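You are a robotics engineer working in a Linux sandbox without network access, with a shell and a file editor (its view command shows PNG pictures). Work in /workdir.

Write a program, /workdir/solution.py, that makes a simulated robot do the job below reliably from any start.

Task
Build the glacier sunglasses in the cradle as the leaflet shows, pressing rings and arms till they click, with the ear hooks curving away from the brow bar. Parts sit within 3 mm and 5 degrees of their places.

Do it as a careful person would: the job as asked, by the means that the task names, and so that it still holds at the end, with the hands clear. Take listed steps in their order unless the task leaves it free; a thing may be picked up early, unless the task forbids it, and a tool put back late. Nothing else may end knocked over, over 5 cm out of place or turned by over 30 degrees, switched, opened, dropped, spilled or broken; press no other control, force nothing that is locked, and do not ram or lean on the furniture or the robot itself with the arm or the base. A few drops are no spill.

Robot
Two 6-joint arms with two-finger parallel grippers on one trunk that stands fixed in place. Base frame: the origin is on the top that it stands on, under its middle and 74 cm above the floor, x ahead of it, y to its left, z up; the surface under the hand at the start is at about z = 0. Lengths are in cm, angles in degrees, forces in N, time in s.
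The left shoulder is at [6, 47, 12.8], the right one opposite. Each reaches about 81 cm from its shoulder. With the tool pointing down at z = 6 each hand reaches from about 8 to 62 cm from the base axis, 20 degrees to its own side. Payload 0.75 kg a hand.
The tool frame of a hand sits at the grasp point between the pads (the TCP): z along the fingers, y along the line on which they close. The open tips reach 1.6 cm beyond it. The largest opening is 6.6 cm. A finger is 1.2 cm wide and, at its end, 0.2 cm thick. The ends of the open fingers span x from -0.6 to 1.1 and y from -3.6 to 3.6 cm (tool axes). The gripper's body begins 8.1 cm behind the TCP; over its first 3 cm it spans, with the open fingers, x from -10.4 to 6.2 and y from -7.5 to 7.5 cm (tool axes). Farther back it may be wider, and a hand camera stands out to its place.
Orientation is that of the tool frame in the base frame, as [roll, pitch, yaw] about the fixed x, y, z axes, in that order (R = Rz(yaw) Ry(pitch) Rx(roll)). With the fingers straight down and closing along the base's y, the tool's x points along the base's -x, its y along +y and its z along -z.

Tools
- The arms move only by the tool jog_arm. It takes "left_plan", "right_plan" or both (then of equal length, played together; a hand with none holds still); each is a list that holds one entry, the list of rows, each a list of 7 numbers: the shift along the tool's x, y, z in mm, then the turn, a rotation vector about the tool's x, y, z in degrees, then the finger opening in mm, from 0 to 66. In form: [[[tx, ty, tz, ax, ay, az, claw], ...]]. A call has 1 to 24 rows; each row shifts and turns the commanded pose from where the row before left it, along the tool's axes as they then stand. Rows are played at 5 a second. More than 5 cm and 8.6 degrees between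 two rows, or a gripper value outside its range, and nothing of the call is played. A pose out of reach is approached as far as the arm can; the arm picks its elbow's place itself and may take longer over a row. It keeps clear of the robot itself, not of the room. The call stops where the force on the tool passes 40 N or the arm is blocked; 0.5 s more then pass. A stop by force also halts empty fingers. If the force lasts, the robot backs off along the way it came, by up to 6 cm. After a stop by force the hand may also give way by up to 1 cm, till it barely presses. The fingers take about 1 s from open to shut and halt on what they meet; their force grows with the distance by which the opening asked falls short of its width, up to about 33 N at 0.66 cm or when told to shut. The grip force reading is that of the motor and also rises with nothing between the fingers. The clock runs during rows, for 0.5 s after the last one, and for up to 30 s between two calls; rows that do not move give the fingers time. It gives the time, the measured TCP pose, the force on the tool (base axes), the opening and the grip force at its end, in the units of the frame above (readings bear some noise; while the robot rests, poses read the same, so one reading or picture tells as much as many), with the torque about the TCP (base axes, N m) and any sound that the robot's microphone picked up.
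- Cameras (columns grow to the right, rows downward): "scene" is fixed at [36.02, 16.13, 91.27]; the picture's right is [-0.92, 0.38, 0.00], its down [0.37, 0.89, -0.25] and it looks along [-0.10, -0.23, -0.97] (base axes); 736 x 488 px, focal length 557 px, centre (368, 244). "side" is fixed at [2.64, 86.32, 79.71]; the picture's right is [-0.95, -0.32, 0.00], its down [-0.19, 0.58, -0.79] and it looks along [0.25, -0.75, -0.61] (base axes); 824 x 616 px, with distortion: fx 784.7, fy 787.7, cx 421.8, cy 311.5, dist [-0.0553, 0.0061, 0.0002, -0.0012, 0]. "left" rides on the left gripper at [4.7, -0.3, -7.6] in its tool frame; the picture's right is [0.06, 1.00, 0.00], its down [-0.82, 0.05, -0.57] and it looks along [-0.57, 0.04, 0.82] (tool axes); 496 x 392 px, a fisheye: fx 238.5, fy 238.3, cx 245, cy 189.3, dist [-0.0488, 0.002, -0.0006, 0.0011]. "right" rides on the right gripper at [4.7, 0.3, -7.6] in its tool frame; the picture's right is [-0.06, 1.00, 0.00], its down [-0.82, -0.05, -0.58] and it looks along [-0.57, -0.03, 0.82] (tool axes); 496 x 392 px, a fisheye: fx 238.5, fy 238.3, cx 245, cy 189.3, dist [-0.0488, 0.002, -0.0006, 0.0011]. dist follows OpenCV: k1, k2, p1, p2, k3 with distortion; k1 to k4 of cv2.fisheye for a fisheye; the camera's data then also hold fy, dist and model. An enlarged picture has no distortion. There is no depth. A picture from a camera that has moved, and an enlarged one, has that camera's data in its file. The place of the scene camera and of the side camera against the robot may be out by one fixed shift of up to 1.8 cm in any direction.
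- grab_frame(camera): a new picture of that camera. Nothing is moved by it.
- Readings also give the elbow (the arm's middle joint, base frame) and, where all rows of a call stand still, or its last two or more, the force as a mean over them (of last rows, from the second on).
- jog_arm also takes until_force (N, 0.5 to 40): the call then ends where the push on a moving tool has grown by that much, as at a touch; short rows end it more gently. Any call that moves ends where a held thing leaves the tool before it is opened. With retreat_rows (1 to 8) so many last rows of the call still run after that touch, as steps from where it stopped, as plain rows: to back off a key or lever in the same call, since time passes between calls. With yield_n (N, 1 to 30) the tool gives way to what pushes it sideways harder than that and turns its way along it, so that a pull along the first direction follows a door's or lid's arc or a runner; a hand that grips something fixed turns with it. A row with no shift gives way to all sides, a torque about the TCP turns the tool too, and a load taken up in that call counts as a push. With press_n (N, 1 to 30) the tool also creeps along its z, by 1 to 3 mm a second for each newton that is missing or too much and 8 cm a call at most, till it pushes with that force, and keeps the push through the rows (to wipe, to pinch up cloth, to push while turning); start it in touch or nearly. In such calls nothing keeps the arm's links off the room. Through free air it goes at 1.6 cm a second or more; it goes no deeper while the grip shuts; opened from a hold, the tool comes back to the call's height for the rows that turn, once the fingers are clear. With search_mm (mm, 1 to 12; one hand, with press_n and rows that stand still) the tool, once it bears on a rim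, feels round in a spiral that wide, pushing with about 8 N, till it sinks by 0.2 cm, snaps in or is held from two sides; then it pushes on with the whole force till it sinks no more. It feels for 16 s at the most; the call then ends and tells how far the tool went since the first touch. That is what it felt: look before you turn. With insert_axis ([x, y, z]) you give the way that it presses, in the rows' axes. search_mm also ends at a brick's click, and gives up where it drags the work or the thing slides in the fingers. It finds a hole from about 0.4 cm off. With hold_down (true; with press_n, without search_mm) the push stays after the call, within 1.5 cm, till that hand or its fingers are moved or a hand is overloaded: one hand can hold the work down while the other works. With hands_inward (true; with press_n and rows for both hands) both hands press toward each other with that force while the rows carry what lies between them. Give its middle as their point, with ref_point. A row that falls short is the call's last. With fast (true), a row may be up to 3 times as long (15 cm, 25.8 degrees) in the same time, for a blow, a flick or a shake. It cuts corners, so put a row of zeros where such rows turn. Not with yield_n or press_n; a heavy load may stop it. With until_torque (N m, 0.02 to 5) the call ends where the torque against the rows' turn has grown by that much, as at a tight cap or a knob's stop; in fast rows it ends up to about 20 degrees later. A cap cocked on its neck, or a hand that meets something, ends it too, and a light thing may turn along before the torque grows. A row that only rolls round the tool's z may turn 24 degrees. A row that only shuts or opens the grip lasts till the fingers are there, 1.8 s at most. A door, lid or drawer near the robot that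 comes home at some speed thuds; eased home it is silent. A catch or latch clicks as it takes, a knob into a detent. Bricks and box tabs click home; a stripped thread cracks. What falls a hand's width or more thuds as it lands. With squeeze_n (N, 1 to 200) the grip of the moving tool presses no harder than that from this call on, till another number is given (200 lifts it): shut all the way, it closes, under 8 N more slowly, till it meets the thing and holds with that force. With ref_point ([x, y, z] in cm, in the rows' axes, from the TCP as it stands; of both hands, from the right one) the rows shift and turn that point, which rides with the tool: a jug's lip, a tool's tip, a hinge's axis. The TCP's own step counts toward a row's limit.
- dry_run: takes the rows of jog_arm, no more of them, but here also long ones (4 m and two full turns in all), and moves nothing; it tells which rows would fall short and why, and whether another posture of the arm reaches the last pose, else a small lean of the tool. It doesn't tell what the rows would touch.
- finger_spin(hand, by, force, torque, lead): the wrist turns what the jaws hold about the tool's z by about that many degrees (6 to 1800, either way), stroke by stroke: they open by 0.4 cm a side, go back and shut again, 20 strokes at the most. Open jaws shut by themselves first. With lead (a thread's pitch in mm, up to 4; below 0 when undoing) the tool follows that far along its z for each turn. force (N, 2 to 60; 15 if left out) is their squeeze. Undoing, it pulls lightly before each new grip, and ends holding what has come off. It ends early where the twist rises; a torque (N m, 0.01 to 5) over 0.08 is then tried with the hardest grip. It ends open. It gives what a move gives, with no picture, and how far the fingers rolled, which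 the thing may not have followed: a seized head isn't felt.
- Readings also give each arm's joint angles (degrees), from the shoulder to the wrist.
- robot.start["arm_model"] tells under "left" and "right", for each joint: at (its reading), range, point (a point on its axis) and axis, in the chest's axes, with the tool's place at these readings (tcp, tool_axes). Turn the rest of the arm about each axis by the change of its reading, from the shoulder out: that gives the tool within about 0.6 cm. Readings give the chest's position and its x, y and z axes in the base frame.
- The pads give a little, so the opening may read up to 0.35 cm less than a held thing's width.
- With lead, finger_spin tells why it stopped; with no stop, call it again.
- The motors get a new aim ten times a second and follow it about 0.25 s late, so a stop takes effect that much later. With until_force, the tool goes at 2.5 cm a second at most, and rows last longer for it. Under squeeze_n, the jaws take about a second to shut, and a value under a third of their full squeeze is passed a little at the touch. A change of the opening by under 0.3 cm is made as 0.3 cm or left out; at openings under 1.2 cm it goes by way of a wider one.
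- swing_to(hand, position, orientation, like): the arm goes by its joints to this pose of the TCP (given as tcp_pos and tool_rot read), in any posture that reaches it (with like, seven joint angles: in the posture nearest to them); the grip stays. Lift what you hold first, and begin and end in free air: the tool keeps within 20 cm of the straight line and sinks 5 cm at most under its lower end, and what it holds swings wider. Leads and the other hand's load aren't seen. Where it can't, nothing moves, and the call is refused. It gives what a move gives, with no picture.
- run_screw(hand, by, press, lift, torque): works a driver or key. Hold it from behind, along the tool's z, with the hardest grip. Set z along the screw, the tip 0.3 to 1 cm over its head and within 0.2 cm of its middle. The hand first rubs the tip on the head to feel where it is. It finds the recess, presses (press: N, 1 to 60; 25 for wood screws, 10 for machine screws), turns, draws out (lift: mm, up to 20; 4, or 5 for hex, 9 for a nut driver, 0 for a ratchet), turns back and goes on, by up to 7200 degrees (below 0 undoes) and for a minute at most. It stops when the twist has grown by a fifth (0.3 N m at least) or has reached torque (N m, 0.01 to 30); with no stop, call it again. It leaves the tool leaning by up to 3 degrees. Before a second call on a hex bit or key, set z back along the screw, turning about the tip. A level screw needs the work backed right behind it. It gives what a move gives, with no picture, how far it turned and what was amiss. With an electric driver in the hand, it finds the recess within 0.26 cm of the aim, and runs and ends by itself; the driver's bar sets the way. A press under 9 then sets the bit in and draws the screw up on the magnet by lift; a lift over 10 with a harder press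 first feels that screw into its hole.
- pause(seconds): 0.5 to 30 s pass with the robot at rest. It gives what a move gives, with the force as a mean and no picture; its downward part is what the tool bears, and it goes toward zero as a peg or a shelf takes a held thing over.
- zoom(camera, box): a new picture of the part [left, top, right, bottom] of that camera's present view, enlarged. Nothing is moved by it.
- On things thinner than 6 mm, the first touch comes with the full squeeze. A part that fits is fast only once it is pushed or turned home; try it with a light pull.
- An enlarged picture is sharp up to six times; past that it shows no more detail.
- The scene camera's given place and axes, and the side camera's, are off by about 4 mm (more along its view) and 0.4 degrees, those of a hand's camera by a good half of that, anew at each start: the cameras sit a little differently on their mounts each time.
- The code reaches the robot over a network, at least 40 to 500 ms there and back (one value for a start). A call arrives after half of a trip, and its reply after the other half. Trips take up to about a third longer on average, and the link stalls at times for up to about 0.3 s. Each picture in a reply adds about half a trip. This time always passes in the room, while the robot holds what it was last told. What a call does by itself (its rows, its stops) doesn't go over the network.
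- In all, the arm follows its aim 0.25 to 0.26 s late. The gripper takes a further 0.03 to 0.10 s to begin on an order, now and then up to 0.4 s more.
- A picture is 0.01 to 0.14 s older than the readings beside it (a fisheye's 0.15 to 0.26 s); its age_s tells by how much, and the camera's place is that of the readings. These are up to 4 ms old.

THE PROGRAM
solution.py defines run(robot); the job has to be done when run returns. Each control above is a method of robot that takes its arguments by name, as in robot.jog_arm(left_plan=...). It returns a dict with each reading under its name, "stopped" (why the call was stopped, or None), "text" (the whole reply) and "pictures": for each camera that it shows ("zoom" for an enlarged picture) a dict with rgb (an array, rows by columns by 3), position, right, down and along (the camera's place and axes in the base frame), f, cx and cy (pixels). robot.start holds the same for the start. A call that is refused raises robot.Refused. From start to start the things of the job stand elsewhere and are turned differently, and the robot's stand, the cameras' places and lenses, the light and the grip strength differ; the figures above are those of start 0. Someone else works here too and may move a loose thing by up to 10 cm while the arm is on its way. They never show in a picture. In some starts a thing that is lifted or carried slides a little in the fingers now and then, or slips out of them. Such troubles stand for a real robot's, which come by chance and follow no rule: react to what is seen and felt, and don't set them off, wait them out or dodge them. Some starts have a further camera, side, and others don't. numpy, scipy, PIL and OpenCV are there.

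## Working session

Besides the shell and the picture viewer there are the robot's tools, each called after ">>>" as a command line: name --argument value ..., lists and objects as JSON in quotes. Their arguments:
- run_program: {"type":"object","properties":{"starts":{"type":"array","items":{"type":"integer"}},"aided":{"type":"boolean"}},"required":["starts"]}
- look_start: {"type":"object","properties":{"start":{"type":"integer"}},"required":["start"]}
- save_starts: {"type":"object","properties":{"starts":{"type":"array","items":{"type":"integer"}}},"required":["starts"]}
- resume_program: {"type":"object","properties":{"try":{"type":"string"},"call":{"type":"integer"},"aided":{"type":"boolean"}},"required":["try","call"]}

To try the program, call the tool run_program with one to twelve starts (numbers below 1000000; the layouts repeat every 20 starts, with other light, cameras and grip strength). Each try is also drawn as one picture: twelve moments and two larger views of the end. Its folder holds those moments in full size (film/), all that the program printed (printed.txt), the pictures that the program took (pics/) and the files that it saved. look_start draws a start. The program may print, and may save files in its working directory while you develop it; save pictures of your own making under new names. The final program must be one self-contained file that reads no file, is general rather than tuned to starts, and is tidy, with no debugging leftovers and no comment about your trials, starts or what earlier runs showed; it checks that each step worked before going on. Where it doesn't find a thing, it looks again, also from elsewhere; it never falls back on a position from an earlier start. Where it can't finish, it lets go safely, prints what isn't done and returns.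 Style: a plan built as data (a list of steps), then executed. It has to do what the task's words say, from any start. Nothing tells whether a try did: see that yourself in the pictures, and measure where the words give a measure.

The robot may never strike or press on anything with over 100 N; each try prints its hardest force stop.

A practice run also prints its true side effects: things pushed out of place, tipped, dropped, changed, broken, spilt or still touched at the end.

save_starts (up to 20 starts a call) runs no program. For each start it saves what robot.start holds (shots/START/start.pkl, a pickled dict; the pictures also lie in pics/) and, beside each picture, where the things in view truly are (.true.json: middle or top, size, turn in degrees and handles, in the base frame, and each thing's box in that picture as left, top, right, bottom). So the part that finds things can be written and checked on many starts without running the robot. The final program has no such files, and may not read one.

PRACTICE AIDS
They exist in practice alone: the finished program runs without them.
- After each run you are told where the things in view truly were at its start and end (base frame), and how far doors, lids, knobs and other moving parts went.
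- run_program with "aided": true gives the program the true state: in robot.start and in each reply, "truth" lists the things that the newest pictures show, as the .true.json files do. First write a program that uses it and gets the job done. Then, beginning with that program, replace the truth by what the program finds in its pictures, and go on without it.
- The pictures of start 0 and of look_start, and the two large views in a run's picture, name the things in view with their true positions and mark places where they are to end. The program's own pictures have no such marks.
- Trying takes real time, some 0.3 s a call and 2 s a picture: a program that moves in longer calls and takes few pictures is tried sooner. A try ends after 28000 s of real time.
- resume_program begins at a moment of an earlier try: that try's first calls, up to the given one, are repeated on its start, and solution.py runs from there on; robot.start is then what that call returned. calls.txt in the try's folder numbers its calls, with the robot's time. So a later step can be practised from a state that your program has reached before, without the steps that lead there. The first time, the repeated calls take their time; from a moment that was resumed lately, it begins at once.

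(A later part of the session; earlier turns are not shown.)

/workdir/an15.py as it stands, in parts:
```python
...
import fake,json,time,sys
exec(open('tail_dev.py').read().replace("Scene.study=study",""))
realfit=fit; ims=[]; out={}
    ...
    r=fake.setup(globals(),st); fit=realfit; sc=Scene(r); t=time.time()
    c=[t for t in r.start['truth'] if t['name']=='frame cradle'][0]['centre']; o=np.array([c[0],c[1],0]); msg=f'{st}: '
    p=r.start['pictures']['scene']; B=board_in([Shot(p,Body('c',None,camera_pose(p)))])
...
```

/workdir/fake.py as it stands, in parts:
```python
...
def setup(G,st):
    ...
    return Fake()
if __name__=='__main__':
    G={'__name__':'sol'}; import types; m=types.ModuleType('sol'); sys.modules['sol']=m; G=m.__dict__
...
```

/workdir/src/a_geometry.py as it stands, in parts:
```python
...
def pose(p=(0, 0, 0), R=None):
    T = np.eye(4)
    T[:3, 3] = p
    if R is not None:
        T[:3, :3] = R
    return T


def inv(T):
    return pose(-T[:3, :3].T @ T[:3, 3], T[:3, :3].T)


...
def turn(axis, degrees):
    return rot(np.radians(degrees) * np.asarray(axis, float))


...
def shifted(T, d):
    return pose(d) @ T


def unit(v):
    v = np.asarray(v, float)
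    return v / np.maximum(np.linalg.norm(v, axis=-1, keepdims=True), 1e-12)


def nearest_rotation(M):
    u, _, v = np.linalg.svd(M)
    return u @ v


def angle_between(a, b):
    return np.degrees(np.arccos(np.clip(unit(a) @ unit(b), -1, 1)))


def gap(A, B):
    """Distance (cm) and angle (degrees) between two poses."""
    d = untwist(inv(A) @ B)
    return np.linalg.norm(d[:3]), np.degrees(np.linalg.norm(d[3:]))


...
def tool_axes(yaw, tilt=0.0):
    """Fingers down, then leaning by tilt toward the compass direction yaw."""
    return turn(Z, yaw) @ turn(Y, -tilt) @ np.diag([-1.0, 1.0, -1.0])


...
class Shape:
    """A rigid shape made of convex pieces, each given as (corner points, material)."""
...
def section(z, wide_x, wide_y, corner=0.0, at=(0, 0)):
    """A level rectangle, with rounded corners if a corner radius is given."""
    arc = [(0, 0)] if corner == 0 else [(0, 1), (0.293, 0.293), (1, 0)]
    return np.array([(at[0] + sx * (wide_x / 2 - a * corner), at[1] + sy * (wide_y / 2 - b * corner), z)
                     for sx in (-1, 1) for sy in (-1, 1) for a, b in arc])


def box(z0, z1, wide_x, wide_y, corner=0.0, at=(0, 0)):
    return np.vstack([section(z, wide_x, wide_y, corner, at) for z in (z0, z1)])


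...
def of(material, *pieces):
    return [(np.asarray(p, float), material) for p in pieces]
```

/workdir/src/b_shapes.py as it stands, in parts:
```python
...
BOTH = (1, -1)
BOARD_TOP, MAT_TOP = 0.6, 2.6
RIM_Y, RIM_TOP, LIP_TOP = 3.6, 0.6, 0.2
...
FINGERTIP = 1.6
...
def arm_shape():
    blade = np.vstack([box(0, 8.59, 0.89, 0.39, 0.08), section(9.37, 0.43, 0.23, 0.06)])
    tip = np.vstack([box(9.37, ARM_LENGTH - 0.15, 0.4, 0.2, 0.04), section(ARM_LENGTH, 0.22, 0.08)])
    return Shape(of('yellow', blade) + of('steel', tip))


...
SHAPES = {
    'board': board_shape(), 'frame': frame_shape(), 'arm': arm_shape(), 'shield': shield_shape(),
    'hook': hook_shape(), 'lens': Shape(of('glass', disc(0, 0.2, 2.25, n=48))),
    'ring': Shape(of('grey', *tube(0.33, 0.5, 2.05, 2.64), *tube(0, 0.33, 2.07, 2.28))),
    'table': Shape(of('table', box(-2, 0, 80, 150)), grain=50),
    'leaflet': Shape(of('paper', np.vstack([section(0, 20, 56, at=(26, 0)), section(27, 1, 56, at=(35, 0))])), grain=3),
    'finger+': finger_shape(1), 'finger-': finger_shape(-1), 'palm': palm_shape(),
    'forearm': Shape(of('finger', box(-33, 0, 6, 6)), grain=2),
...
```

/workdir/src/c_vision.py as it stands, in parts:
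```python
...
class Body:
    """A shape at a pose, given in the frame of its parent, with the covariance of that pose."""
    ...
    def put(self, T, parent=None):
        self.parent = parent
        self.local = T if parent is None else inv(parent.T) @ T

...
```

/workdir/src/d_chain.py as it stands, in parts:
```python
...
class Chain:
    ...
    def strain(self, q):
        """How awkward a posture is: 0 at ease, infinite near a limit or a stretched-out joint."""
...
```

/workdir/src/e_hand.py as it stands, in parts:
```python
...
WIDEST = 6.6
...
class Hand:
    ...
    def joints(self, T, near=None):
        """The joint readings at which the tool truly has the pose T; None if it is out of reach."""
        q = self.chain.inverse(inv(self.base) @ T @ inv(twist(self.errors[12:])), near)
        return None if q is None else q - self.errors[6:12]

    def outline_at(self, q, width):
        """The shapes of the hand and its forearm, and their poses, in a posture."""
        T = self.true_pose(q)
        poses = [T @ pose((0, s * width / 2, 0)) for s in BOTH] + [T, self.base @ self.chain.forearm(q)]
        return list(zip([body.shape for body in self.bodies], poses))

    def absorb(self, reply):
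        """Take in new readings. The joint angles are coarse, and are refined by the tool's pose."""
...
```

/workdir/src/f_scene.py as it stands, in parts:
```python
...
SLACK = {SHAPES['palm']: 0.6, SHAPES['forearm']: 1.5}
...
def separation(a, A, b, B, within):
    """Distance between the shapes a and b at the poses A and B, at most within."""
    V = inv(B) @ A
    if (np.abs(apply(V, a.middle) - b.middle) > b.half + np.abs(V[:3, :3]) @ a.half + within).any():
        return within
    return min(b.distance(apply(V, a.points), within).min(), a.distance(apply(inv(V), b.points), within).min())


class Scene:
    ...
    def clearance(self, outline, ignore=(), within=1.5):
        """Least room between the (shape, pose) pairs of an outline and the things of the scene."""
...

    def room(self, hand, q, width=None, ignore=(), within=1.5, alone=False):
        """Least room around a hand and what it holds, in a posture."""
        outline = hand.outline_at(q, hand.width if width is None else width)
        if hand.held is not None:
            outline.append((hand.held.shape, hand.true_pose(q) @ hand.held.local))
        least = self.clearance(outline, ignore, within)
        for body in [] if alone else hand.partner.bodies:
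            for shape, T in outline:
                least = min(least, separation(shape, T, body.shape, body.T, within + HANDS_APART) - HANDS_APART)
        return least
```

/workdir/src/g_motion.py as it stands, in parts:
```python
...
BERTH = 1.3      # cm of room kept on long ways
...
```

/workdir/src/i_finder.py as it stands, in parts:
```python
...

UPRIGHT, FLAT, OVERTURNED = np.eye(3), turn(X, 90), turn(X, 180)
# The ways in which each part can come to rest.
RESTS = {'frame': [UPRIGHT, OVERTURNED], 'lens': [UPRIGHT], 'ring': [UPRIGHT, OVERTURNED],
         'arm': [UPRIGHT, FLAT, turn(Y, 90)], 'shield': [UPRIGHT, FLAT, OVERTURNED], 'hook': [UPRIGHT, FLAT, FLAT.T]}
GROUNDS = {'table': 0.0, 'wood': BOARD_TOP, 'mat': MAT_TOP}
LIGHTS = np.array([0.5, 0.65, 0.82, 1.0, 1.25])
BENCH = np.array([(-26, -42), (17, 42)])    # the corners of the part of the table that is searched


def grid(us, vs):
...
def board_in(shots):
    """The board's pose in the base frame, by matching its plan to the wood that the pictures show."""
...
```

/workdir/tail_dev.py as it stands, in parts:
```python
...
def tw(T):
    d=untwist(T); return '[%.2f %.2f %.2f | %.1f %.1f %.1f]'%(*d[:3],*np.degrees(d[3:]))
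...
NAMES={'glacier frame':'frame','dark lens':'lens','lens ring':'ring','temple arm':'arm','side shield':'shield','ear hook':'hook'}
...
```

View /workdir/pics/m1.png

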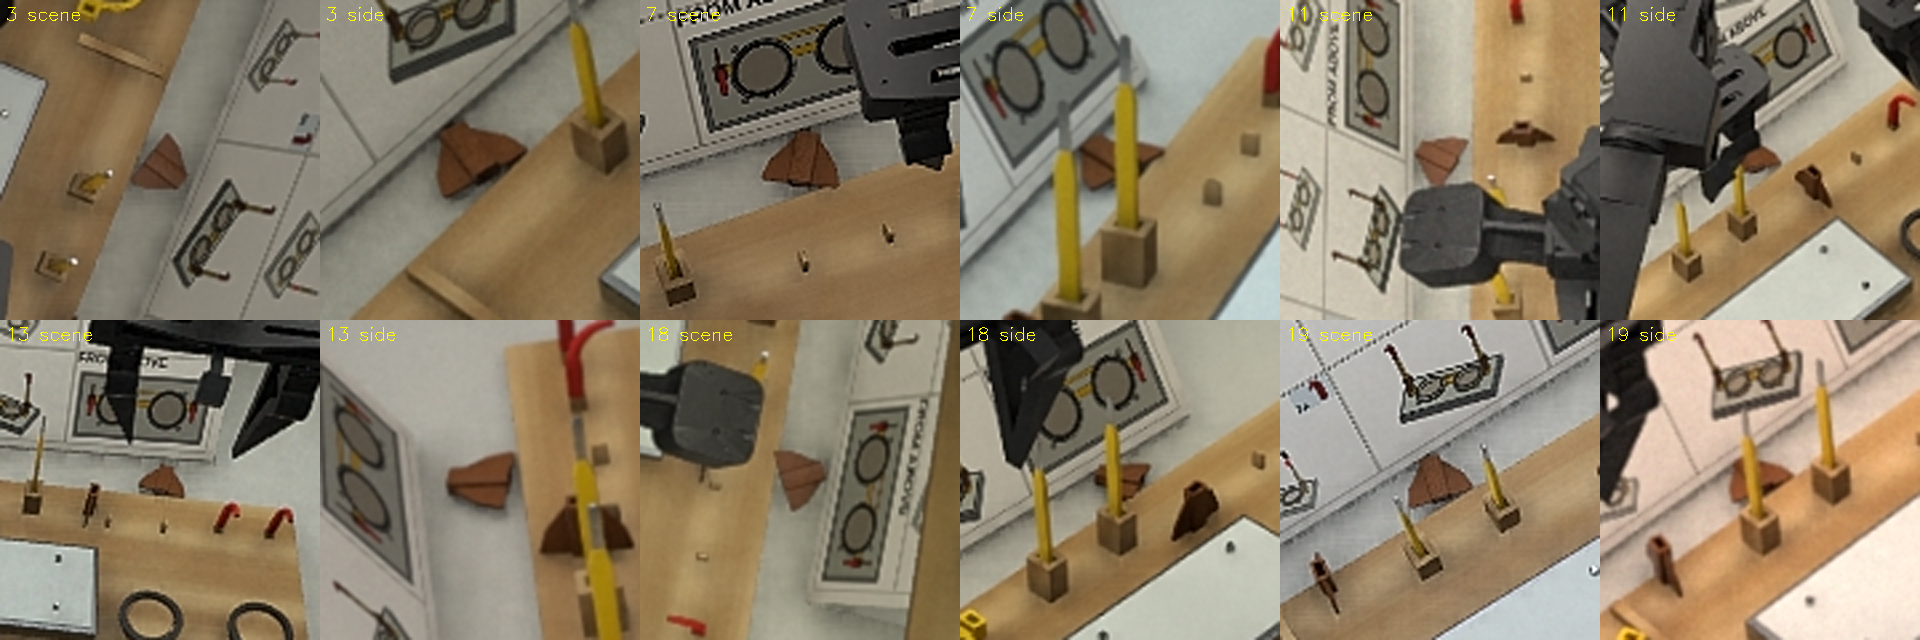

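```bash
cd /workdir
python - <<'E'
s=open('src/b_shapes.py').read()
s=s.replace("""    'leaflet': Shape(of('paper', np.vstack([section(0, 20, 56, at=(26, 0)), section(27, 1, 56, at=(35, 0))])), grain=3),
""","""    'leaflet': Shape(of('paper', np.vstack([section(0, 20, 56, at=(26.3, 0)), section(27, 1, 56, at=(35, 0))])), grain=3),
""")
s=s.replace("""    blade = np.vstack([box(0, 8.59, 0.89, 0.39, 0.08), section(9.37, 0.43, 0.23, 0.06)])
""","""    blade = np.vstack([box(0, 8.59, 0.89, 0.39, 0.08), section(9.37, 0.43, 0.23, 0.06)])
""")
s+='''
UPRIGHT, FLAT, OVERTURNED = np.eye(3), turn(X, 90), turn(X, 180)
# The ways in which each part can come to rest, the usual one first.
RESTS = {'frame': [UPRIGHT, OVERTURNED], 'lens': [UPRIGHT], 'ring': [UPRIGHT, OVERTURNED],
         'arm': [UPRIGHT, FLAT, turn(Y, 90)], 'shield': [UPRIGHT, FLAT, OVERTURNED], 'hook': [UPRIGHT, FLAT, FLAT.T]}
# The board's stands for parts: where a part sits on each, and how far it has to be lifted off.
STANDS = {'lens': [((-2, y, 1.8), 0.0) for y in (12.5, 21.5)], 'ring': [((-2, y, 1.6), 0.4) for y in (-13.5, -22.5)],
          'arm': [((9.7, y, BOARD_TOP), 2.5) for y in (3, -3)], 'hook': [((9.12, y, 1.45), 1.0) for y in (-20, -24.5)]}
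'''
open('src/b_shapes.py','w').write(s)
s=open('src/i_finder.py').read()
a=s.index("UPRIGHT, FLAT"); b=s.index("GROUNDS =")
open('src/i_finder.py','w').write(s[:a]+s[b:])
s=open('src/f_scene.py').read()
s=s.replace("""        for body in [] if alone else hand.partner.bodies:
            for shape, T in outline:
""","""        for body in hand.partner.bodies + [hand.partner.held] * (hand.partner.held is not None):
            for shape, T in outline:
""").replace("def room(self, hand, q, width=None, ignore=(), within=1.5, alone=False):","def room(self, hand, q, width=None, within=1.5):").replace("least = self.clearance(outline, ignore, within)","least = self.clearance(outline, (), within)")
open('src/f_scene.py','w').write(s)
E
cat > src/h_grasps.py <<'E'
# ---------------------------------------------------------------------------
# Grasps, and routes by which a part gets to its place
# ---------------------------------------------------------------------------

BACK_OFF = 3.5    # cm from which a grasp is approached, and to which the hand withdraws
SPARE = 1.2       # cm by which the fingers open wider than a part
DETOUR = 4.0      # cost of setting a part down on its way, or of passing it to the other hand
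LAY_DOWN = [(-12, 6), (-12, -6)]    # bare table in front of the board
MEET = np.array([-13.0, 0.0, 15.0])


@dataclass(eq=False)
class Grasp:
    """The tool's pose in a part's frame, the part's width between the pads, and their squeeze (N)."""
    pose: np.ndarray
    width: float
    cost: float = 0.0
    squeeze: float = 15.0
    feel: bool = False    # the fingertips go down till they touch

    @property
    def opening(self):
        return min(WIDEST, max(self.width + SPARE, 1.8))

    @property
    def wide(self):
        return min(WIDEST, self.width + 2.4 * BERTH)


def pinches(at, width, bite, yaws, leans, cost=0.0, squeeze=15.0):
    """Grasps whose pads meet the point at, bite (cm) from their ends, closing across each yaw."""
    return [Grasp(pose(at, tool_axes(yaw, lean)) @ pose((-0.07, 0, bite - FINGERTIP)), width,
                  cost + (lean / 45) ** 2 + (lean < 0), squeeze) for yaw in yaws for lean in leans]


def nips(at, width, rest, yaws, leans=(0, 12, 24, 36, -12, -24)):
    """Grasps of a lying part by the very ends of the fingers, which reach down to the point at."""
    return [Grasp(pose(R=rest.T) @ pose(rest @ at + 0.53 * abs(np.sin(np.radians(lean))) * Z, tool_axes(yaw, lean))
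                  @ pose((-0.07, 0, -FINGERTIP)), width, 2.0 + (lean / 25) ** 2, 8.0, True)
            for yaw in yaws for lean in leans]


ACROSS_X, ACROSS_Y, ALL_ROUND = (90, -90), (0, 180), range(0, 360, 20)
LEANS = (0, 15, 28, 40, 52, -20, -40)
SIDES = {1: FLAT, -1: FLAT.T}
GRASPS = {
    'frame': [g for s in BOTH for g in pinches((0, s * RIM_Y, 0.35), 5.5, 0.33, ACROSS_X, (0, 12, 24, -12))],
    'lens': pinches((0, 0, 0.1), 4.5, 0.25, ALL_ROUND, (0, 12, 24)) + nips((0, 0, 0), 4.5, UPRIGHT, ALL_ROUND, (0,)),
    'ring': pinches((0, 0, 0.42), 5.28, 0.3, ALL_ROUND, (0, 12, 24)),
    'arm': (pinches((0, 0, 4.2), 0.39, 0.8, ACROSS_Y, LEANS, 0.0, 33.0)
            + pinches((0, 0, 4.2), 0.89, 0.8, ACROSS_X, LEANS, 0.5, 33.0)
            + [g for s in BOTH for g in nips((0, -0.19 * s, 1.8), 0.89, SIDES[s], ACROSS_X)]),
    'shield': (pinches((0, 0, 2.3), 0.9, 0.6, ACROSS_Y, LEANS)
               + [g for s in BOTH for g in nips((0, 0.11 * s, 0.7), 1.39, SIDES[s], ACROSS_X)]),
    'hook': (pinches((0, 0, 1.4), 0.65, 0.6, ACROSS_Y, LEANS)
             + pinches((0, 0, 1.3), 0.86, 0.5, ACROSS_X, (40, 52, -40), 0.3)
             + [g for s in BOTH for g in nips((-1.1, -0.3 * s, 3.88), 0.53, SIDES[s], (30 * s, 180 + 30 * s))]),
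}
# Turns about its upright axis that leave a part as it was.
SAME = {'frame': (0,), 'lens': ALL_ROUND, 'ring': ALL_ROUND, 'arm': (0, 180), 'shield': (0, 180), 'hook': (0,)}
LIFT = {'frame': 1.5, 'lens': 1.0, 'ring': 1.0, 'arm': 3.3, 'shield': 2.0, 'hook': 1.8}


@dataclass(eq=False)
class Seat:
    """A place for a part in a host's frame, which it enters from mouth (cm) above."""
    host: Body
    local: np.ndarray
    mouth: float = 0.0

    def at(self, height=0.0):
        return self.host.T @ shifted(self.local, height * Z)

    @property
    def up(self):
        return self.host.T[:3, 2]


@dataclass(eq=False)
class Meeting:
    """A pose in the air at which the other hand takes a part over, and its grasp."""
    pose: np.ndarray
    grasp: Grasp


@dataclass
class Leg:
    """One carry: the hand takes the part with the grasp and brings it to a Seat or a Meeting."""
    cost: float = np.inf
    hand: Hand = None
    grasp: Grasp = None
    end: object = None


def backed(T, distance=BACK_OFF):
    return T @ pose((0, 0, -distance))


def jaws(T, width):
    return [(SHAPES[name], T @ pose((0, s * width / 2, 0))) for name, s in (('finger+', 1), ('finger-', -1), ('palm', 0))]


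def apart(one, other):
    """Least room between two hands, each given by its jaws."""
    return min(separation(a, A, b, B, 2.0) - SLACK.get(a, 0) - SLACK.get(b, 0) for a, A in one for b, B in other)


class Planner:
    """Finds the hands, grasps and halts by which one part can be taken to a seat."""

    def __init__(self, scene, part, failed=()):
        self.scene, self.part, self.known = scene, part, {}
        self.holds = [(hand, grasp) for hand in scene.hands for grasp in GRASPS[part.name]]
        self.failed = failed

    def cost(self, hand, grasp, P, rise):
        """Cost of the grasp with the part at P, where it has to move up or down by rise (cm)."""
        T = P @ grasp.pose
        key = hand.side, rise, grasp.width, (T.round(2) + 0.0).tobytes()
        if key not in self.known:
            self.known[key] = self.judge(hand, grasp, T, rise) if T[2, 2] < -0.45 else np.inf
        return self.known[key]

    def judge(self, hand, grasp, T, rise):
        postures = [hand.joints(T)]
        for other in (backed(T), shifted(T, rise * Z)):
            if np.isinf(hand.chain.strain(postures[-1])):
                return np.inf
            postures.append(hand.joints(other, postures[0]))
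        cost = max(map(hand.chain.strain, postures))
        closest = -0.2 if grasp.feel else -0.03
        for q, least, width in zip(postures, (closest, 0.3, 0.0), (grasp.opening, grasp.wide, grasp.opening)):
            if np.isinf(cost):
                break
            room = self.scene.clearance(hand.outline_at(q, width), [self.part], 0.8)
            cost += np.inf if room < least else 0.8 - room
        return cost

    def takes(self, P, holds):
        """What it costs to take the part from P, for each of the holds that can."""
        costs = {(hand, grasp): grasp.cost + 1.5 * self.failed.count(grasp) + self.cost(hand, grasp, P, LIFT[self.part.name])
                 for hand, grasp in holds}
        return {hold: cost for hold, cost in costs.items() if np.isfinite(cost)}

    def best(self, P, takes, ahead):
        """The cheapest leg from P to one of the seats in ahead, which tells what each costs from there on."""
        best = Leg()
        for (hand, grasp), first in sorted(takes.items(), key=lambda take: take[1]):
            for seat, rest in ahead.items():
                cost = first + rest + gap(P, seat.at())[1] / 180
                if cost < best.cost:
                    cost += self.cost(hand, grasp, seat.at(), seat.mouth + 2)
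                    best = Leg(cost, hand, grasp, seat) if cost < best.cost else best
        return best

    def halts(self):
        """Free seats at which the part can be left for a while."""
        part, board = self.part, self.scene.board
        seats = [Seat(board, pose(at), mouth) for at, mouth in STANDS.get(part.name, ()) if mouth > 0.5]
        rests = {'arm': [*SIDES.values()], 'hook': [*SIDES.values()], 'shield': [UPRIGHT, *SIDES.values()]}
        for rest, yaw, spot in itertools.product(rests.get(part.name, [UPRIGHT]), range(0, 360, 30), LAY_DOWN):
            R = turn(Z, yaw) @ rest
            at = np.r_[spot - (R @ part.shape.middle)[:2], -(part.shape.corners @ R[2]).min()]
            if self.scene.clearance([(part.shape, pose(at + Z, R))], [part]) > 0.5:
                seats.append(Seat(board, pose(at, R)))
        others = [other.T[:3, 3] for other in self.scene.parts if other is not part]
        return [seat for seat in seats if all(np.linalg.norm(seat.local[:3, 3] - at) > 3 for at in others)]

    def meeting(self, hand, giving, taking):
        """Cost and pose of passing the part on from the hand's grasp to its partner's."""
        A, B = giving.pose, taking.pose
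        if angle_between(A[:3, 2], B[:3, 2]) < 70:
            return np.inf, None
        room = min(apart(jaws(A, giving.opening), jaws(B, taking.opening)),
                   apart(jaws(A, giving.width), jaws(backed(B), taking.wide)))
        across = unit(B[:3, 2] - A[:3, 2]) * (1 if hand.side == 'left' else -1)
        down = unit(A[:3, 2] + B[:3, 2] + 1e-3 * A[:3, 0])
        best = np.inf, None
        for lean in (0, 20, 40, 60) if room > 0.2 else ():
            P = pose(MEET, turn(Y, -lean) @ nearest_rotation(np.array([np.cross(down, across), across, -down])))
            cost = 1.5 * max(0.0, 0.7 - room)
            for each, T in ((hand, P @ A), (hand.partner, P @ B), (hand.partner, P @ backed(B))):
                q = each.joints(T)
                cost += each.chain.strain(q)
                if cost < best[0] and self.scene.clearance(each.outline_at(q, WIDEST), [self.part]) < BERTH:
                    cost = np.inf
            best = (cost, P) if cost < best[0] else best
        return best

    def pass_on(self, takes, ahead, limit):
        """The cheapest leg that ends with the part in the other hand, if it costs less than limit."""
        best = Leg(limit)
        for partner, taking in self.holds:
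            rest = self.best(self.part.T, {(partner, taking): taking.cost + DETOUR}, ahead).cost
            for (hand, giving), first in sorted(takes.items(), key=lambda take: take[1]):
                if hand is not partner and first + rest < best.cost:
                    cost, P = self.meeting(hand, giving, taking)
                    if first + rest + cost < best.cost:
                        best = Leg(first + rest + cost, hand, giving, Meeting(P, taking))
        return best

    def first_leg(self, goals, holder=None):
        """The first leg of the cheapest route to one of the goals (seats, each with a cost)."""
        if holder is None:
            takes = self.takes(self.part.T, self.holds)
        else:
            takes = {(holder, Grasp(inv(self.part.local), holder.held_width)): 0.0}
        best = self.best(self.part.T, takes, goals)
        if best.cost > DETOUR + 1.5 + min(takes.values(), default=np.inf):
            ahead = dict(goals)
            useful = [hold for hold in self.holds if self.best(self.part.T, {hold: 0.0}, goals).hand]
            for seat in self.halts():
                ahead[seat] = DETOUR + self.best(seat.at(), self.takes(seat.at(), useful), goals).cost
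            best = self.best(self.part.T, takes, ahead)
            passing = self.pass_on(takes, ahead, best.cost)
            best = passing if passing.hand else best
        return best
E
cat > an16.py <<'E'
# offline route test on ideal scenes
from dev import *
import fake,json,time,sys
exec(open('tail_dev.py').read().replace("Scene.study=study",""))
def ideal(st):
    r=fake.setup(globals(),st); sc=Scene(r); tr=r.start['truth']; c=[t for t in tr if t['name']=='frame cradle'][0]['centre']; o=np.array([c[0],c[1],0])
    for h in sc.hands: h.mount=pose(-o); h.absorb(r.start)
    for t in tr:
        k=NAMES.get(t['name'])
        if k:
            R=turn(Z,t['yaw']+90)
            if t['centre'][2]<1:
                yaw={3:-11,7:-5,11:20,13:0,18:-5,19:2}[st]; R=turn(Z,yaw+90)@turn(Z,0)@FLAT; R=turn(Z,t['yaw']+90+30)@FLAT
                R=R if R[0,2]>0 else turn(Z,180)@R
                print('   lying axis',R[:,2].round(2))
            sc.parts.append(Body(k,SHAPES[k],pose(np.array(t['centre'])-o-R@SHAPES[k].middle,R)))
    return sc
def lean(g): return '%s%.0f'%('nip' if g.feel else 'w%.1f/'%g.width,angle_between(g.pose[:3,2],-Z))
if __name__=='__main__':
  for st in map(int,sys.argv[1:]):
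    sc=ideal(st); built={}; out=f'{st}: '
    steps=[('frame',None,(0,0,MAT_TOP),.6)]+[('lens','frame',(0,s*RIM_Y,.2),.7) for s in(-1,1)]+[('ring','frame',(0,s*RIM_Y,.4),.25) for s in(1,-1)]+[('arm','frame',(.8,s*7.05,.42),.8) for s in(-1,1)]+[('shield','frame',(.8,s*7.05,1.2),10.7) for s in(1,-1)]+[('hook','frame',(.8,s*7.05,10.6),1.3) for s in(1,-1)]
    for kind,host,at,mouth in steps:
        t=time.time(); H=built.get(host,sc.board); goals={Seat(H,pose(at,turn(Z,a)),mouth):0 for a in SAME[kind]}
        L,part=min([(Planner(sc,p).first_leg(goals),p) for p in sc.parts if p.name==kind and p.parent is None],key=lambda a:a[0].cost)
        out+=f' {kind[:2]}['
        for k in range(5):
            if L.hand is None: out+='NONE'; break
            out+=f'{L.hand.side[0]} {lean(L.grasp)} {L.cost:.1f}'
            if L.end in goals: break
            if isinstance(L.end,Meeting):
                out+=' =>'; o=L.hand.partner; part.local=inv(L.end.grasp.pose); part.parent=o.tool; o.held_width=L.end.grasp.width; L=Planner(sc,part).first_leg(goals,o)
            else: out+=' _>'; part.put(L.end.at()); L=Planner(sc,part).first_leg(goals)
        part.put([*goals][0].at(),H); built[kind]=part; out+=']'+('%.0fs'%(time.time()-t) if time.time()-t>4 else '')
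    print(out,flush=True)
E
(python an16.py 0 1 2 3 4 5 6 7 8 9 > /tmp/a.txt 2>&1 &  python an16.py 10 11 12 13 14 15 16 17 18 19 > /tmp/b.txt 2>&1; wait); cat /tmp/a.txt /tmp/b.txt | sed 's/w[0-9.]*\///g'
```

```text
0:  fr[l 0 1.6] le[l 0 1.1] le[l 0 0.8] ri[r 0 0.4] ri[r 0 0.3] ar[r 15 0.2] ar[l 15 0.2] sh[r 40 2.7] sh[r 28 1.8] ho[r 40 1.7] ho[r 0 0.0]
1:  fr[l 0 1.1] le[l 0 0.8] le[l 0 0.8] ri[l 12 0.5] ri[r 0 0.3] ar[l 15 0.2] ar[l 15 0.4] sh[r 0 4.6 _>l 28 0.6] sh[NONE] ho[r 40 1.7] ho[r 0 0.0]
2:  fr[l 0 1.1] le[l 0 1.1] le[l 0 0.8] ri[r 0 0.4] ri[r 0 0.3] ar[r 15 0.2] ar[l 15 0.2] sh[r 0 4.5 _>l 28 0.5] sh[r 0 1.6] ho[r 40 1.7] ho[r 0 0.0]
   lying axis [ 0.99 -0.16  0.  ]
3:  fr[l 0 1.8] le[l 0 0.8] le[l 0 0.8] ri[l 12 0.5] ri[r 0 0.3] ar[l 15 0.2] ar[l 0 0.0] sh[r 15 5.0 _>l 28 0.8] sh[l nip90 8.0 =>r 28 0.2] ho[r 40 1.7] ho[r 0 0.0]
4:  fr[l 0 1.2] le[l 0 0.8] le[l 0 0.8] ri[l 12 0.5] ri[r 0 0.3] ar[l 15 0.2] ar[l 0 0.0] sh[r 0 4.8 _>l 28 0.6]4s sh[r 28 1.0] ho[r 40 1.7] ho[r 0 0.0]
5:  fr[l 0 1.6] le[l 0 1.1] le[l 0 0.8] ri[r 0 0.4] ri[r 0 0.3] ar[r 15 0.2] ar[l 15 0.2] sh[r 40 3.2] sh[r 15 0.8] ho[r 40 1.7] ho[r 0 0.0]
6:  fr[l 0 1.7] le[l nip0 10.3 _>r nip0 3.5]8s le[l 0 0.8] ri[r 0 0.3] ri[r 0 0.3] ar[r 0 0.0] ar[r 15 0.2] sh[r 28 0.8] sh[r 15 1.8] ho[r 15 0.4] ho[r 0 0.0]
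   lying axis [0. 1. 0.]
7:  fr[l 12 1.6] le[l 0 1.1] le[l 0 0.8] ri[r 0 0.4] ri[r 0 0.3] ar[r 15 0.2] ar[l 15 0.2] sh[l 0 1.2] sh[r nip90 9.4 =>l 52 0.5] ho[r 40 1.7] ho[r 0 0.0]
8:  fr[l 0 0.9] le[l 0 1.1] le[l 0 0.8] ri[r 0 0.4] ri[r 0 0.3] ar[r 15 0.2] ar[l 15 0.2] sh[l 28 1.7] sh[r 0 0.9] ho[r 40 1.7] ho[r 0 0.0]
9:  fr[l 0 1.6] le[l 0 0.8] le[l 0 0.8] ri[l 12 0.5] ri[r 0 0.3] ar[l 15 0.2] ar[l 0 0.0] sh[r 0 5.0 _>l 28 0.6] sh[NONE] ho[r 40 1.7] ho[r 0 0.0]
10:  fr[l 0 1.6] le[l 0 1.1] le[l 0 0.8] ri[r 0 0.4] ri[r 0 0.3] ar[r 15 0.2] ar[l 15 0.2] sh[r 0 4.9 _>l 28 0.8] sh[r 28 1.4] ho[r 40 1.7] ho[r 0 0.0]
   lying axis [ 0.22 -0.97  0.  ]
11:  fr[l 0 0.9] le[l 0 1.1] le[l 0 0.8] ri[r 0 0.4] ri[r 0 0.3] ar[r 15 0.2] ar[l 15 0.2] sh[r 0 4.6 _>l 28 0.5] sh[r nip90 10.1 =>l 52 0.5] ho[r 40 1.7] ho[r 0 0.0]
12:  fr[l 0 1.6] le[l 0 1.1] le[l 0 0.8] ri[r 0 0.4] ri[r 0 0.3] ar[r 15 0.2] ar[l 15 0.2] sh[r 40 2.8] sh[r 28 0.8] ho[r 40 1.7] ho[r 0 0.0]
   lying axis [ 0.39 -0.92  0.  ]
13:  fr[l 0 1.2] le[l 0 1.1] le[l 0 0.8] ri[r 0 0.4] ri[r 0 0.3] ar[r 15 0.2] ar[l 15 0.2] sh[r 0 4.9 _>l 28 0.5]5s sh[r nip90 9.7 =>l 52 0.5] ho[r 40 1.7] ho[r 0 0.0]
14:  fr[l 0 1.9] le[l 0 1.1] le[l 0 0.8] ri[r 0 0.4] ri[r 0 0.3] ar[r 15 0.2] ar[l 15 0.2] sh[r 0 4.5 _>l 28 0.5] sh[r 0 0.8] ho[r 40 1.7] ho[r 0 0.0]
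15:  fr[l 0 1.6] le[l 0 1.1] le[l 0 0.8] ri[r 0 0.4] ri[r 0 0.3] ar[r 15 0.2] ar[l 15 0.2] sh[l 28 1.6] sh[r 15 0.9] ho[r 40 1.7] ho[r 0 0.0]
16:  fr[l 0 2.3] le[l 0 0.8] le[l 0 0.8] ri[l 12 0.5] ri[r 0 0.3] ar[l 15 0.2] ar[l 0 0.0] sh[l 28 0.8] sh[r 15 0.7] ho[r 40 1.7] ho[r 0 0.0]
17:  fr[l 0 1.2] le[l 0 0.8] le[l 0 0.8] ri[l 12 0.5] ri[r 0 0.3] ar[l 15 0.2] ar[l 0 0.0] sh[l 0 1.4] sh[r 15 0.6] ho[r 40 1.7] ho[r 0 0.0]
   lying axis [ 0.84 -0.54  0.  ]
18:  fr[l 0 1.6] le[l nip0 10.3 _>r nip0 3.5]8s le[l 0 0.8] ri[r 0 0.3] ri[r 0 0.3] ar[r 0 0.0] ar[r 15 0.2] sh[r 28 1.1] sh[r nip78 12.3 =>l 0 4.6 _>r 28 0.6]4s ho[r 15 0.4] ho[r 0 0.0]
   lying axis [0.85 0.53 0.  ]
19:  fr[l 12 2.0] le[l 0 1.1] le[l 0 0.8] ri[r 0 0.4] ri[r 0 0.3] ar[r 15 0.2] ar[l 15 0.2] sh[l 15 0.7] sh[r nip102 10.3 =>l 52 0.5] ho[r 40 1.7] ho[r 0 0.0]
```

```bash
cd /workdir && cat > an17.py <<'E'
from an16 import *
for st in (1,9):
    sc=ideal(st)
    for p in sc.parts:
        if p.name=='shield':
            print(st,tw(p.T)); P=Planner(sc,p); print([(h.side[0],lean(g),round(c,1)) for (h,g),c in P.takes(p.T,P.holds).items()])
            h=sc.hands[1]
            for g in GRASPS['shield'][:14]:
                q=h.joints(p.T@g.pose)
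                if q is None: print('  ',lean(g),'unreach'); continue
                print('  ',lean(g),h.chain.strain(q).__round__(1),np.degrees(q).round(),[(b.name,round(separation(s,T,b.shape,b.T,1),2)) for s,T in h.outline_at(q,g.opening) for b in sc.fixtures+sc.parts if b is not p and separation(s,T,b.shape,b.T,1)<.6])
E
python an17.py 2>&1 | sed 's/np.float64//g' | cut -c1-200
```

```text
1 [8.90 -0.90 0.60 | -0.0 -0.0 -178.0]
[]
   w0.9/0 unreach
   w0.9/15 unreach
   w0.9/28 unreach
   w0.9/40 unreach
   w0.9/52 unreach
   w0.9/20 0.1 [  60.   56.   38.  -18.   76. -119.] [('board', (-0.19)), ('arm', (-0.12)), ('arm', (0.26)), ('arm', (0.52))]
   w0.9/40 0.1 [ 66.  49.  59. -42.  60. -98.] [('board', (-0.19)), ('arm', (0.17))]
   w0.9/0 unreach
   w0.9/15 1.0 [ 59.  61.  27. -13.  84.  57.] [('arm', (0.23)), ('board', (-0.19)), ('arm', (-0.62)), ('arm', (0.38)), ('arm', (0.33))]
   w0.9/28 0.1 [ 63.  52.  48. -26.  68.  68.] [('board', (-0.19)), ('arm', (-0.05))]
   w0.9/40 0.1 [ 66.  49.  59. -42.  60.  82.] [('board', (-0.19)), ('arm', (0.18))]
   w0.9/52 0.3 [ 69.  49.  66. -59.  58.  97.] [('board', (-0.19)), ('arm', (0.3))]
   w0.9/20 unreach
   w0.9/40 unreach
1 [8.50 -15.00 0.60 | 0.0 0.0 0.0]
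[('r', 'w0.9/0', (0.0)), ('r', 'w0.9/15', (0.1)), ('r', 'w0.9/28', (0.5)), ('r', 'w0.9/40', (1.0)), ('r', 'w0.9/52', (2.3)), ('r', 'w0.9/0', (0.0)), ('r', 'w0.9/15', (0.1)), ('r', 'w0.9/20', (1.2)), (
   w0.9/0 0.0 [46. 36. 72.  0. 72. 46.] []
   w0.9/15 0.0 [ 51.  30.  85. -14.  56.  57.] []
   w0.9/28 0.1 [ 55.  27.  94. -32.  47.  74.] []
   w0.9/40 0.2 [ 59.  27. 100. -53.  44.  96.] []
   w0.9/52 0.5 [ 63.  28. 105. -74.  47. 117.] []
   w0.9/20 0.0 [41. 50. 50. 13. 96. 40.] [('leaflet', (-0.41))]
   w0.9/40 unreach
   w0.9/0 0.0 [  46.   36.   72.   -0.   71. -134.] []
   w0.9/15 0.0 [  42.   46.   57.   10.   89. -139.] []
   w0.9/28 0.1 [  39.   57.   38.   18.  106. -139.] []
   w0.9/40 unreach
   w0.9/52 unreach
   w0.9/20 0.0 [  52.   29.   89.  -20.   52. -117.] []
   w0.9/40 0.2 [ 59.  27. 100. -53.  44. -84.] []
9 [8.50 -10.00 0.60 | 0.0 0.0 0.0]
[('l', 'w0.9/28', (1.1)), ('l', 'w0.9/40', (1.4)), ('l', 'w0.9/40', (2.3)), ('r', 'w0.9/28', (0.9)), ('r', 'w0.9/40', (1.4)), ('r', 'w0.9/20', (1.6)), ('r', 'w0.9/40', (2.4))]
   w0.9/0 0.0 [50. 45. 57.  0. 79. 49.] [('shield', (0.45)), ('arm', (-0.15))]
   w0.9/15 0.0 [ 54.  38.  71. -14.  63.  59.] [('shield', (0.41)), ('arm', (0.45))]
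   w0.9/28 0.1 [ 58.  34.  81. -30.  53.  74.] [('shield', (0.38))]
   w0.9/40 0.2 [ 62.  33.  88. -49.  49.  92.] [('shield', (0.35))]
   w0.9/52 0.4 [ 65.  35.  93. -68.  51. 111.] [('shield', (0.41)), ('board', (0.47))]
   w0.9/20 unreach
   w0.9/40 unreach
   w0.9/0 0.0 [  50.   45.   57.   -0.   78. -130.] [('shield', (0.5)), ('arm', (-0.15))]
   w0.9/15 0.2 [  46.   57.   35.   11.   99. -134.] [('shield', (0.54)), ('arm', (-0.17))]
   w0.9/28 unreach
   w0.9/40 unreach
   w0.9/52 unreach
   w0.9/20 0.0 [  56.   36.   75.  -19.   58. -115.] [('shield', (0.44))]
   w0.9/40 0.2 [ 62.  34.  88. -49.  49. -88.] [('shield', (0.39))]
9 [8.20 -7.20 0.60 | -0.0 -0.0 -172.0]
[('l', 'w0.9/20', (1.7)), ('l', 'w0.9/40', (2.3)), ('l', 'w0.9/15', (1.3)), ('l', 'w0.9/28', (0.8)), ('l', 'w0.9/40', (1.3)), ('r', 'w0.9/20', (1.6)), ('r', 'w0.9/40', (2.4)), ('r', 'w0.9/15', (0.7)),
   w0.9/0 0.0 [  52.   50.   46.   -0.   83. -136.] [('shield', (0.48)), ('arm', (0.2)), ('arm', (-0.15))]
   w0.9/15 unreach
   w0.9/28 unreach
   w0.9/40 unreach
   w0.9/52 unreach
   w0.9/20 0.0 [  57.   39.   70.  -18.   59. -123.] [('shield', (0.44))]
   w0.9/40 0.2 [ 63.  35.  86. -48.  45. -94.] [('shield', (0.39))]
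   w0.9/0 0.0 [52. 51. 46.  0. 84. 44.] [('arm', (0.21)), ('shield', (0.45)), ('arm', (-0.15))]
   w0.9/15 0.0 [ 56.  41.  65. -12.  64.  52.] [('arm', (0.59)), ('shield', (0.39))]
   w0.9/28 0.1 [ 59.  36.  77. -28.  52.  66.] [('shield', (0.41))]
   w0.9/40 0.2 [ 63.  35.  85. -48.  45.  85.] [('shield', (0.45))]
   w0.9/52 0.4 [ 66.  35.  91. -70.  45. 107.] [('shield', (0.49)), ('board', (0.47))]
   w0.9/20 unreach
   w0.9/40 unreach
```

```bash
cd /workdir && python - <<'E'
s=open('src/h_grasps.py').read()
s=s.replace("""SPARE = 1.2       # cm by which the fingers open wider than a part
""","")
s=s.replace("""    feel: bool = False    # the fingertips go down till they touch
""","""    spare: float = 1.2    # cm by which the fingers open wider than the part
    feel: bool = False    # the fingertips go down till they touch
""").replace("return min(WIDEST, max(self.width + SPARE, 1.8))","return min(WIDEST, self.width + self.spare)")
s=s.replace("def pinches(at, width, bite, yaws, leans, cost=0.0, squeeze=15.0):","def pinches(at, width, bite, yaws, leans, cost=0.0, **how):").replace("(lean < 0), squeeze) for","(lean < 0), **how) for")
s=s.replace("2.0 + (lean / 25) ** 2, 8.0, True)","2.0 + (lean / 25) ** 2, 8.0, feel=True)")
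s=s.replace("ACROSS_Y, LEANS, 0.0, 33.0)","ACROSS_Y, LEANS, squeeze=33.0, spare=1.4)").replace("ACROSS_X, LEANS, 0.5, 33.0)","ACROSS_X, LEANS, 0.5, squeeze=33.0)")
s=s.replace("""    'shield': (pinches((0, 0, 2.3), 0.9, 0.6, ACROSS_Y, LEANS)
""","""    'shield': (pinches((0, 0, 2.3), 0.9, 0.6, ACROSS_Y, LEANS)
               + pinches((0, 0, 2.55), 0.9, 0.35, ACROSS_Y, LEANS, 1.2, spare=0.55)
""")
s=s.replace("""    mouth: float = 0.0

""","""    mouth: float = 0.0
    drop: float = 0.0     # cm above it at which the fingers meet the host

""").replace("self.cost(hand, grasp, seat.at(), seat.mouth + 2)","self.cost(hand, grasp, seat.at(seat.drop), seat.mouth + 2)")
open('src/h_grasps.py','w').write(s)
s=open('an16.py').read()
s=s.replace("turn(Z,a)),mouth):0","turn(Z,a)),mouth,.6*(kind=='lens')):0").replace("if L.hand is None: out+='NONE'; break","if L.hand is None: out+='NONE'+tw(part.T); break")
open('an16.py','w').write(s)
E
python an16.py 1 9 6 | sed 's/w[0-9.]*\///g'
```

```text
1:  fr[l 0 1.1] le[l 0 0.7] le[l 0 0.7] ri[l 12 0.5] ri[r 0 0.3] ar[l 15 0.2] ar[l 15 0.4] sh[l 0 2.0] sh[r 15 0.6] ho[r 40 1.7] ho[r 0 0.0]
9:  fr[l 0 1.6] le[l 0 0.7] le[l 0 0.7] ri[l 12 0.5] ri[r 0 0.3] ar[l 15 0.2] ar[l 0 0.0] sh[r 0 5.0 _>l 28 0.6]7s sh[r 0 3.5] ho[r 40 1.7] ho[r 0 0.0]
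6:  fr[l 0 1.7] le[r 12 0.8] le[l 0 0.7] ri[r 0 0.3] ri[r 0 0.3] ar[r 0 0.0] ar[r 15 0.2] sh[r 28 0.8] sh[r 15 1.8] ho[r 15 0.4] ho[r 0 0.0]
```

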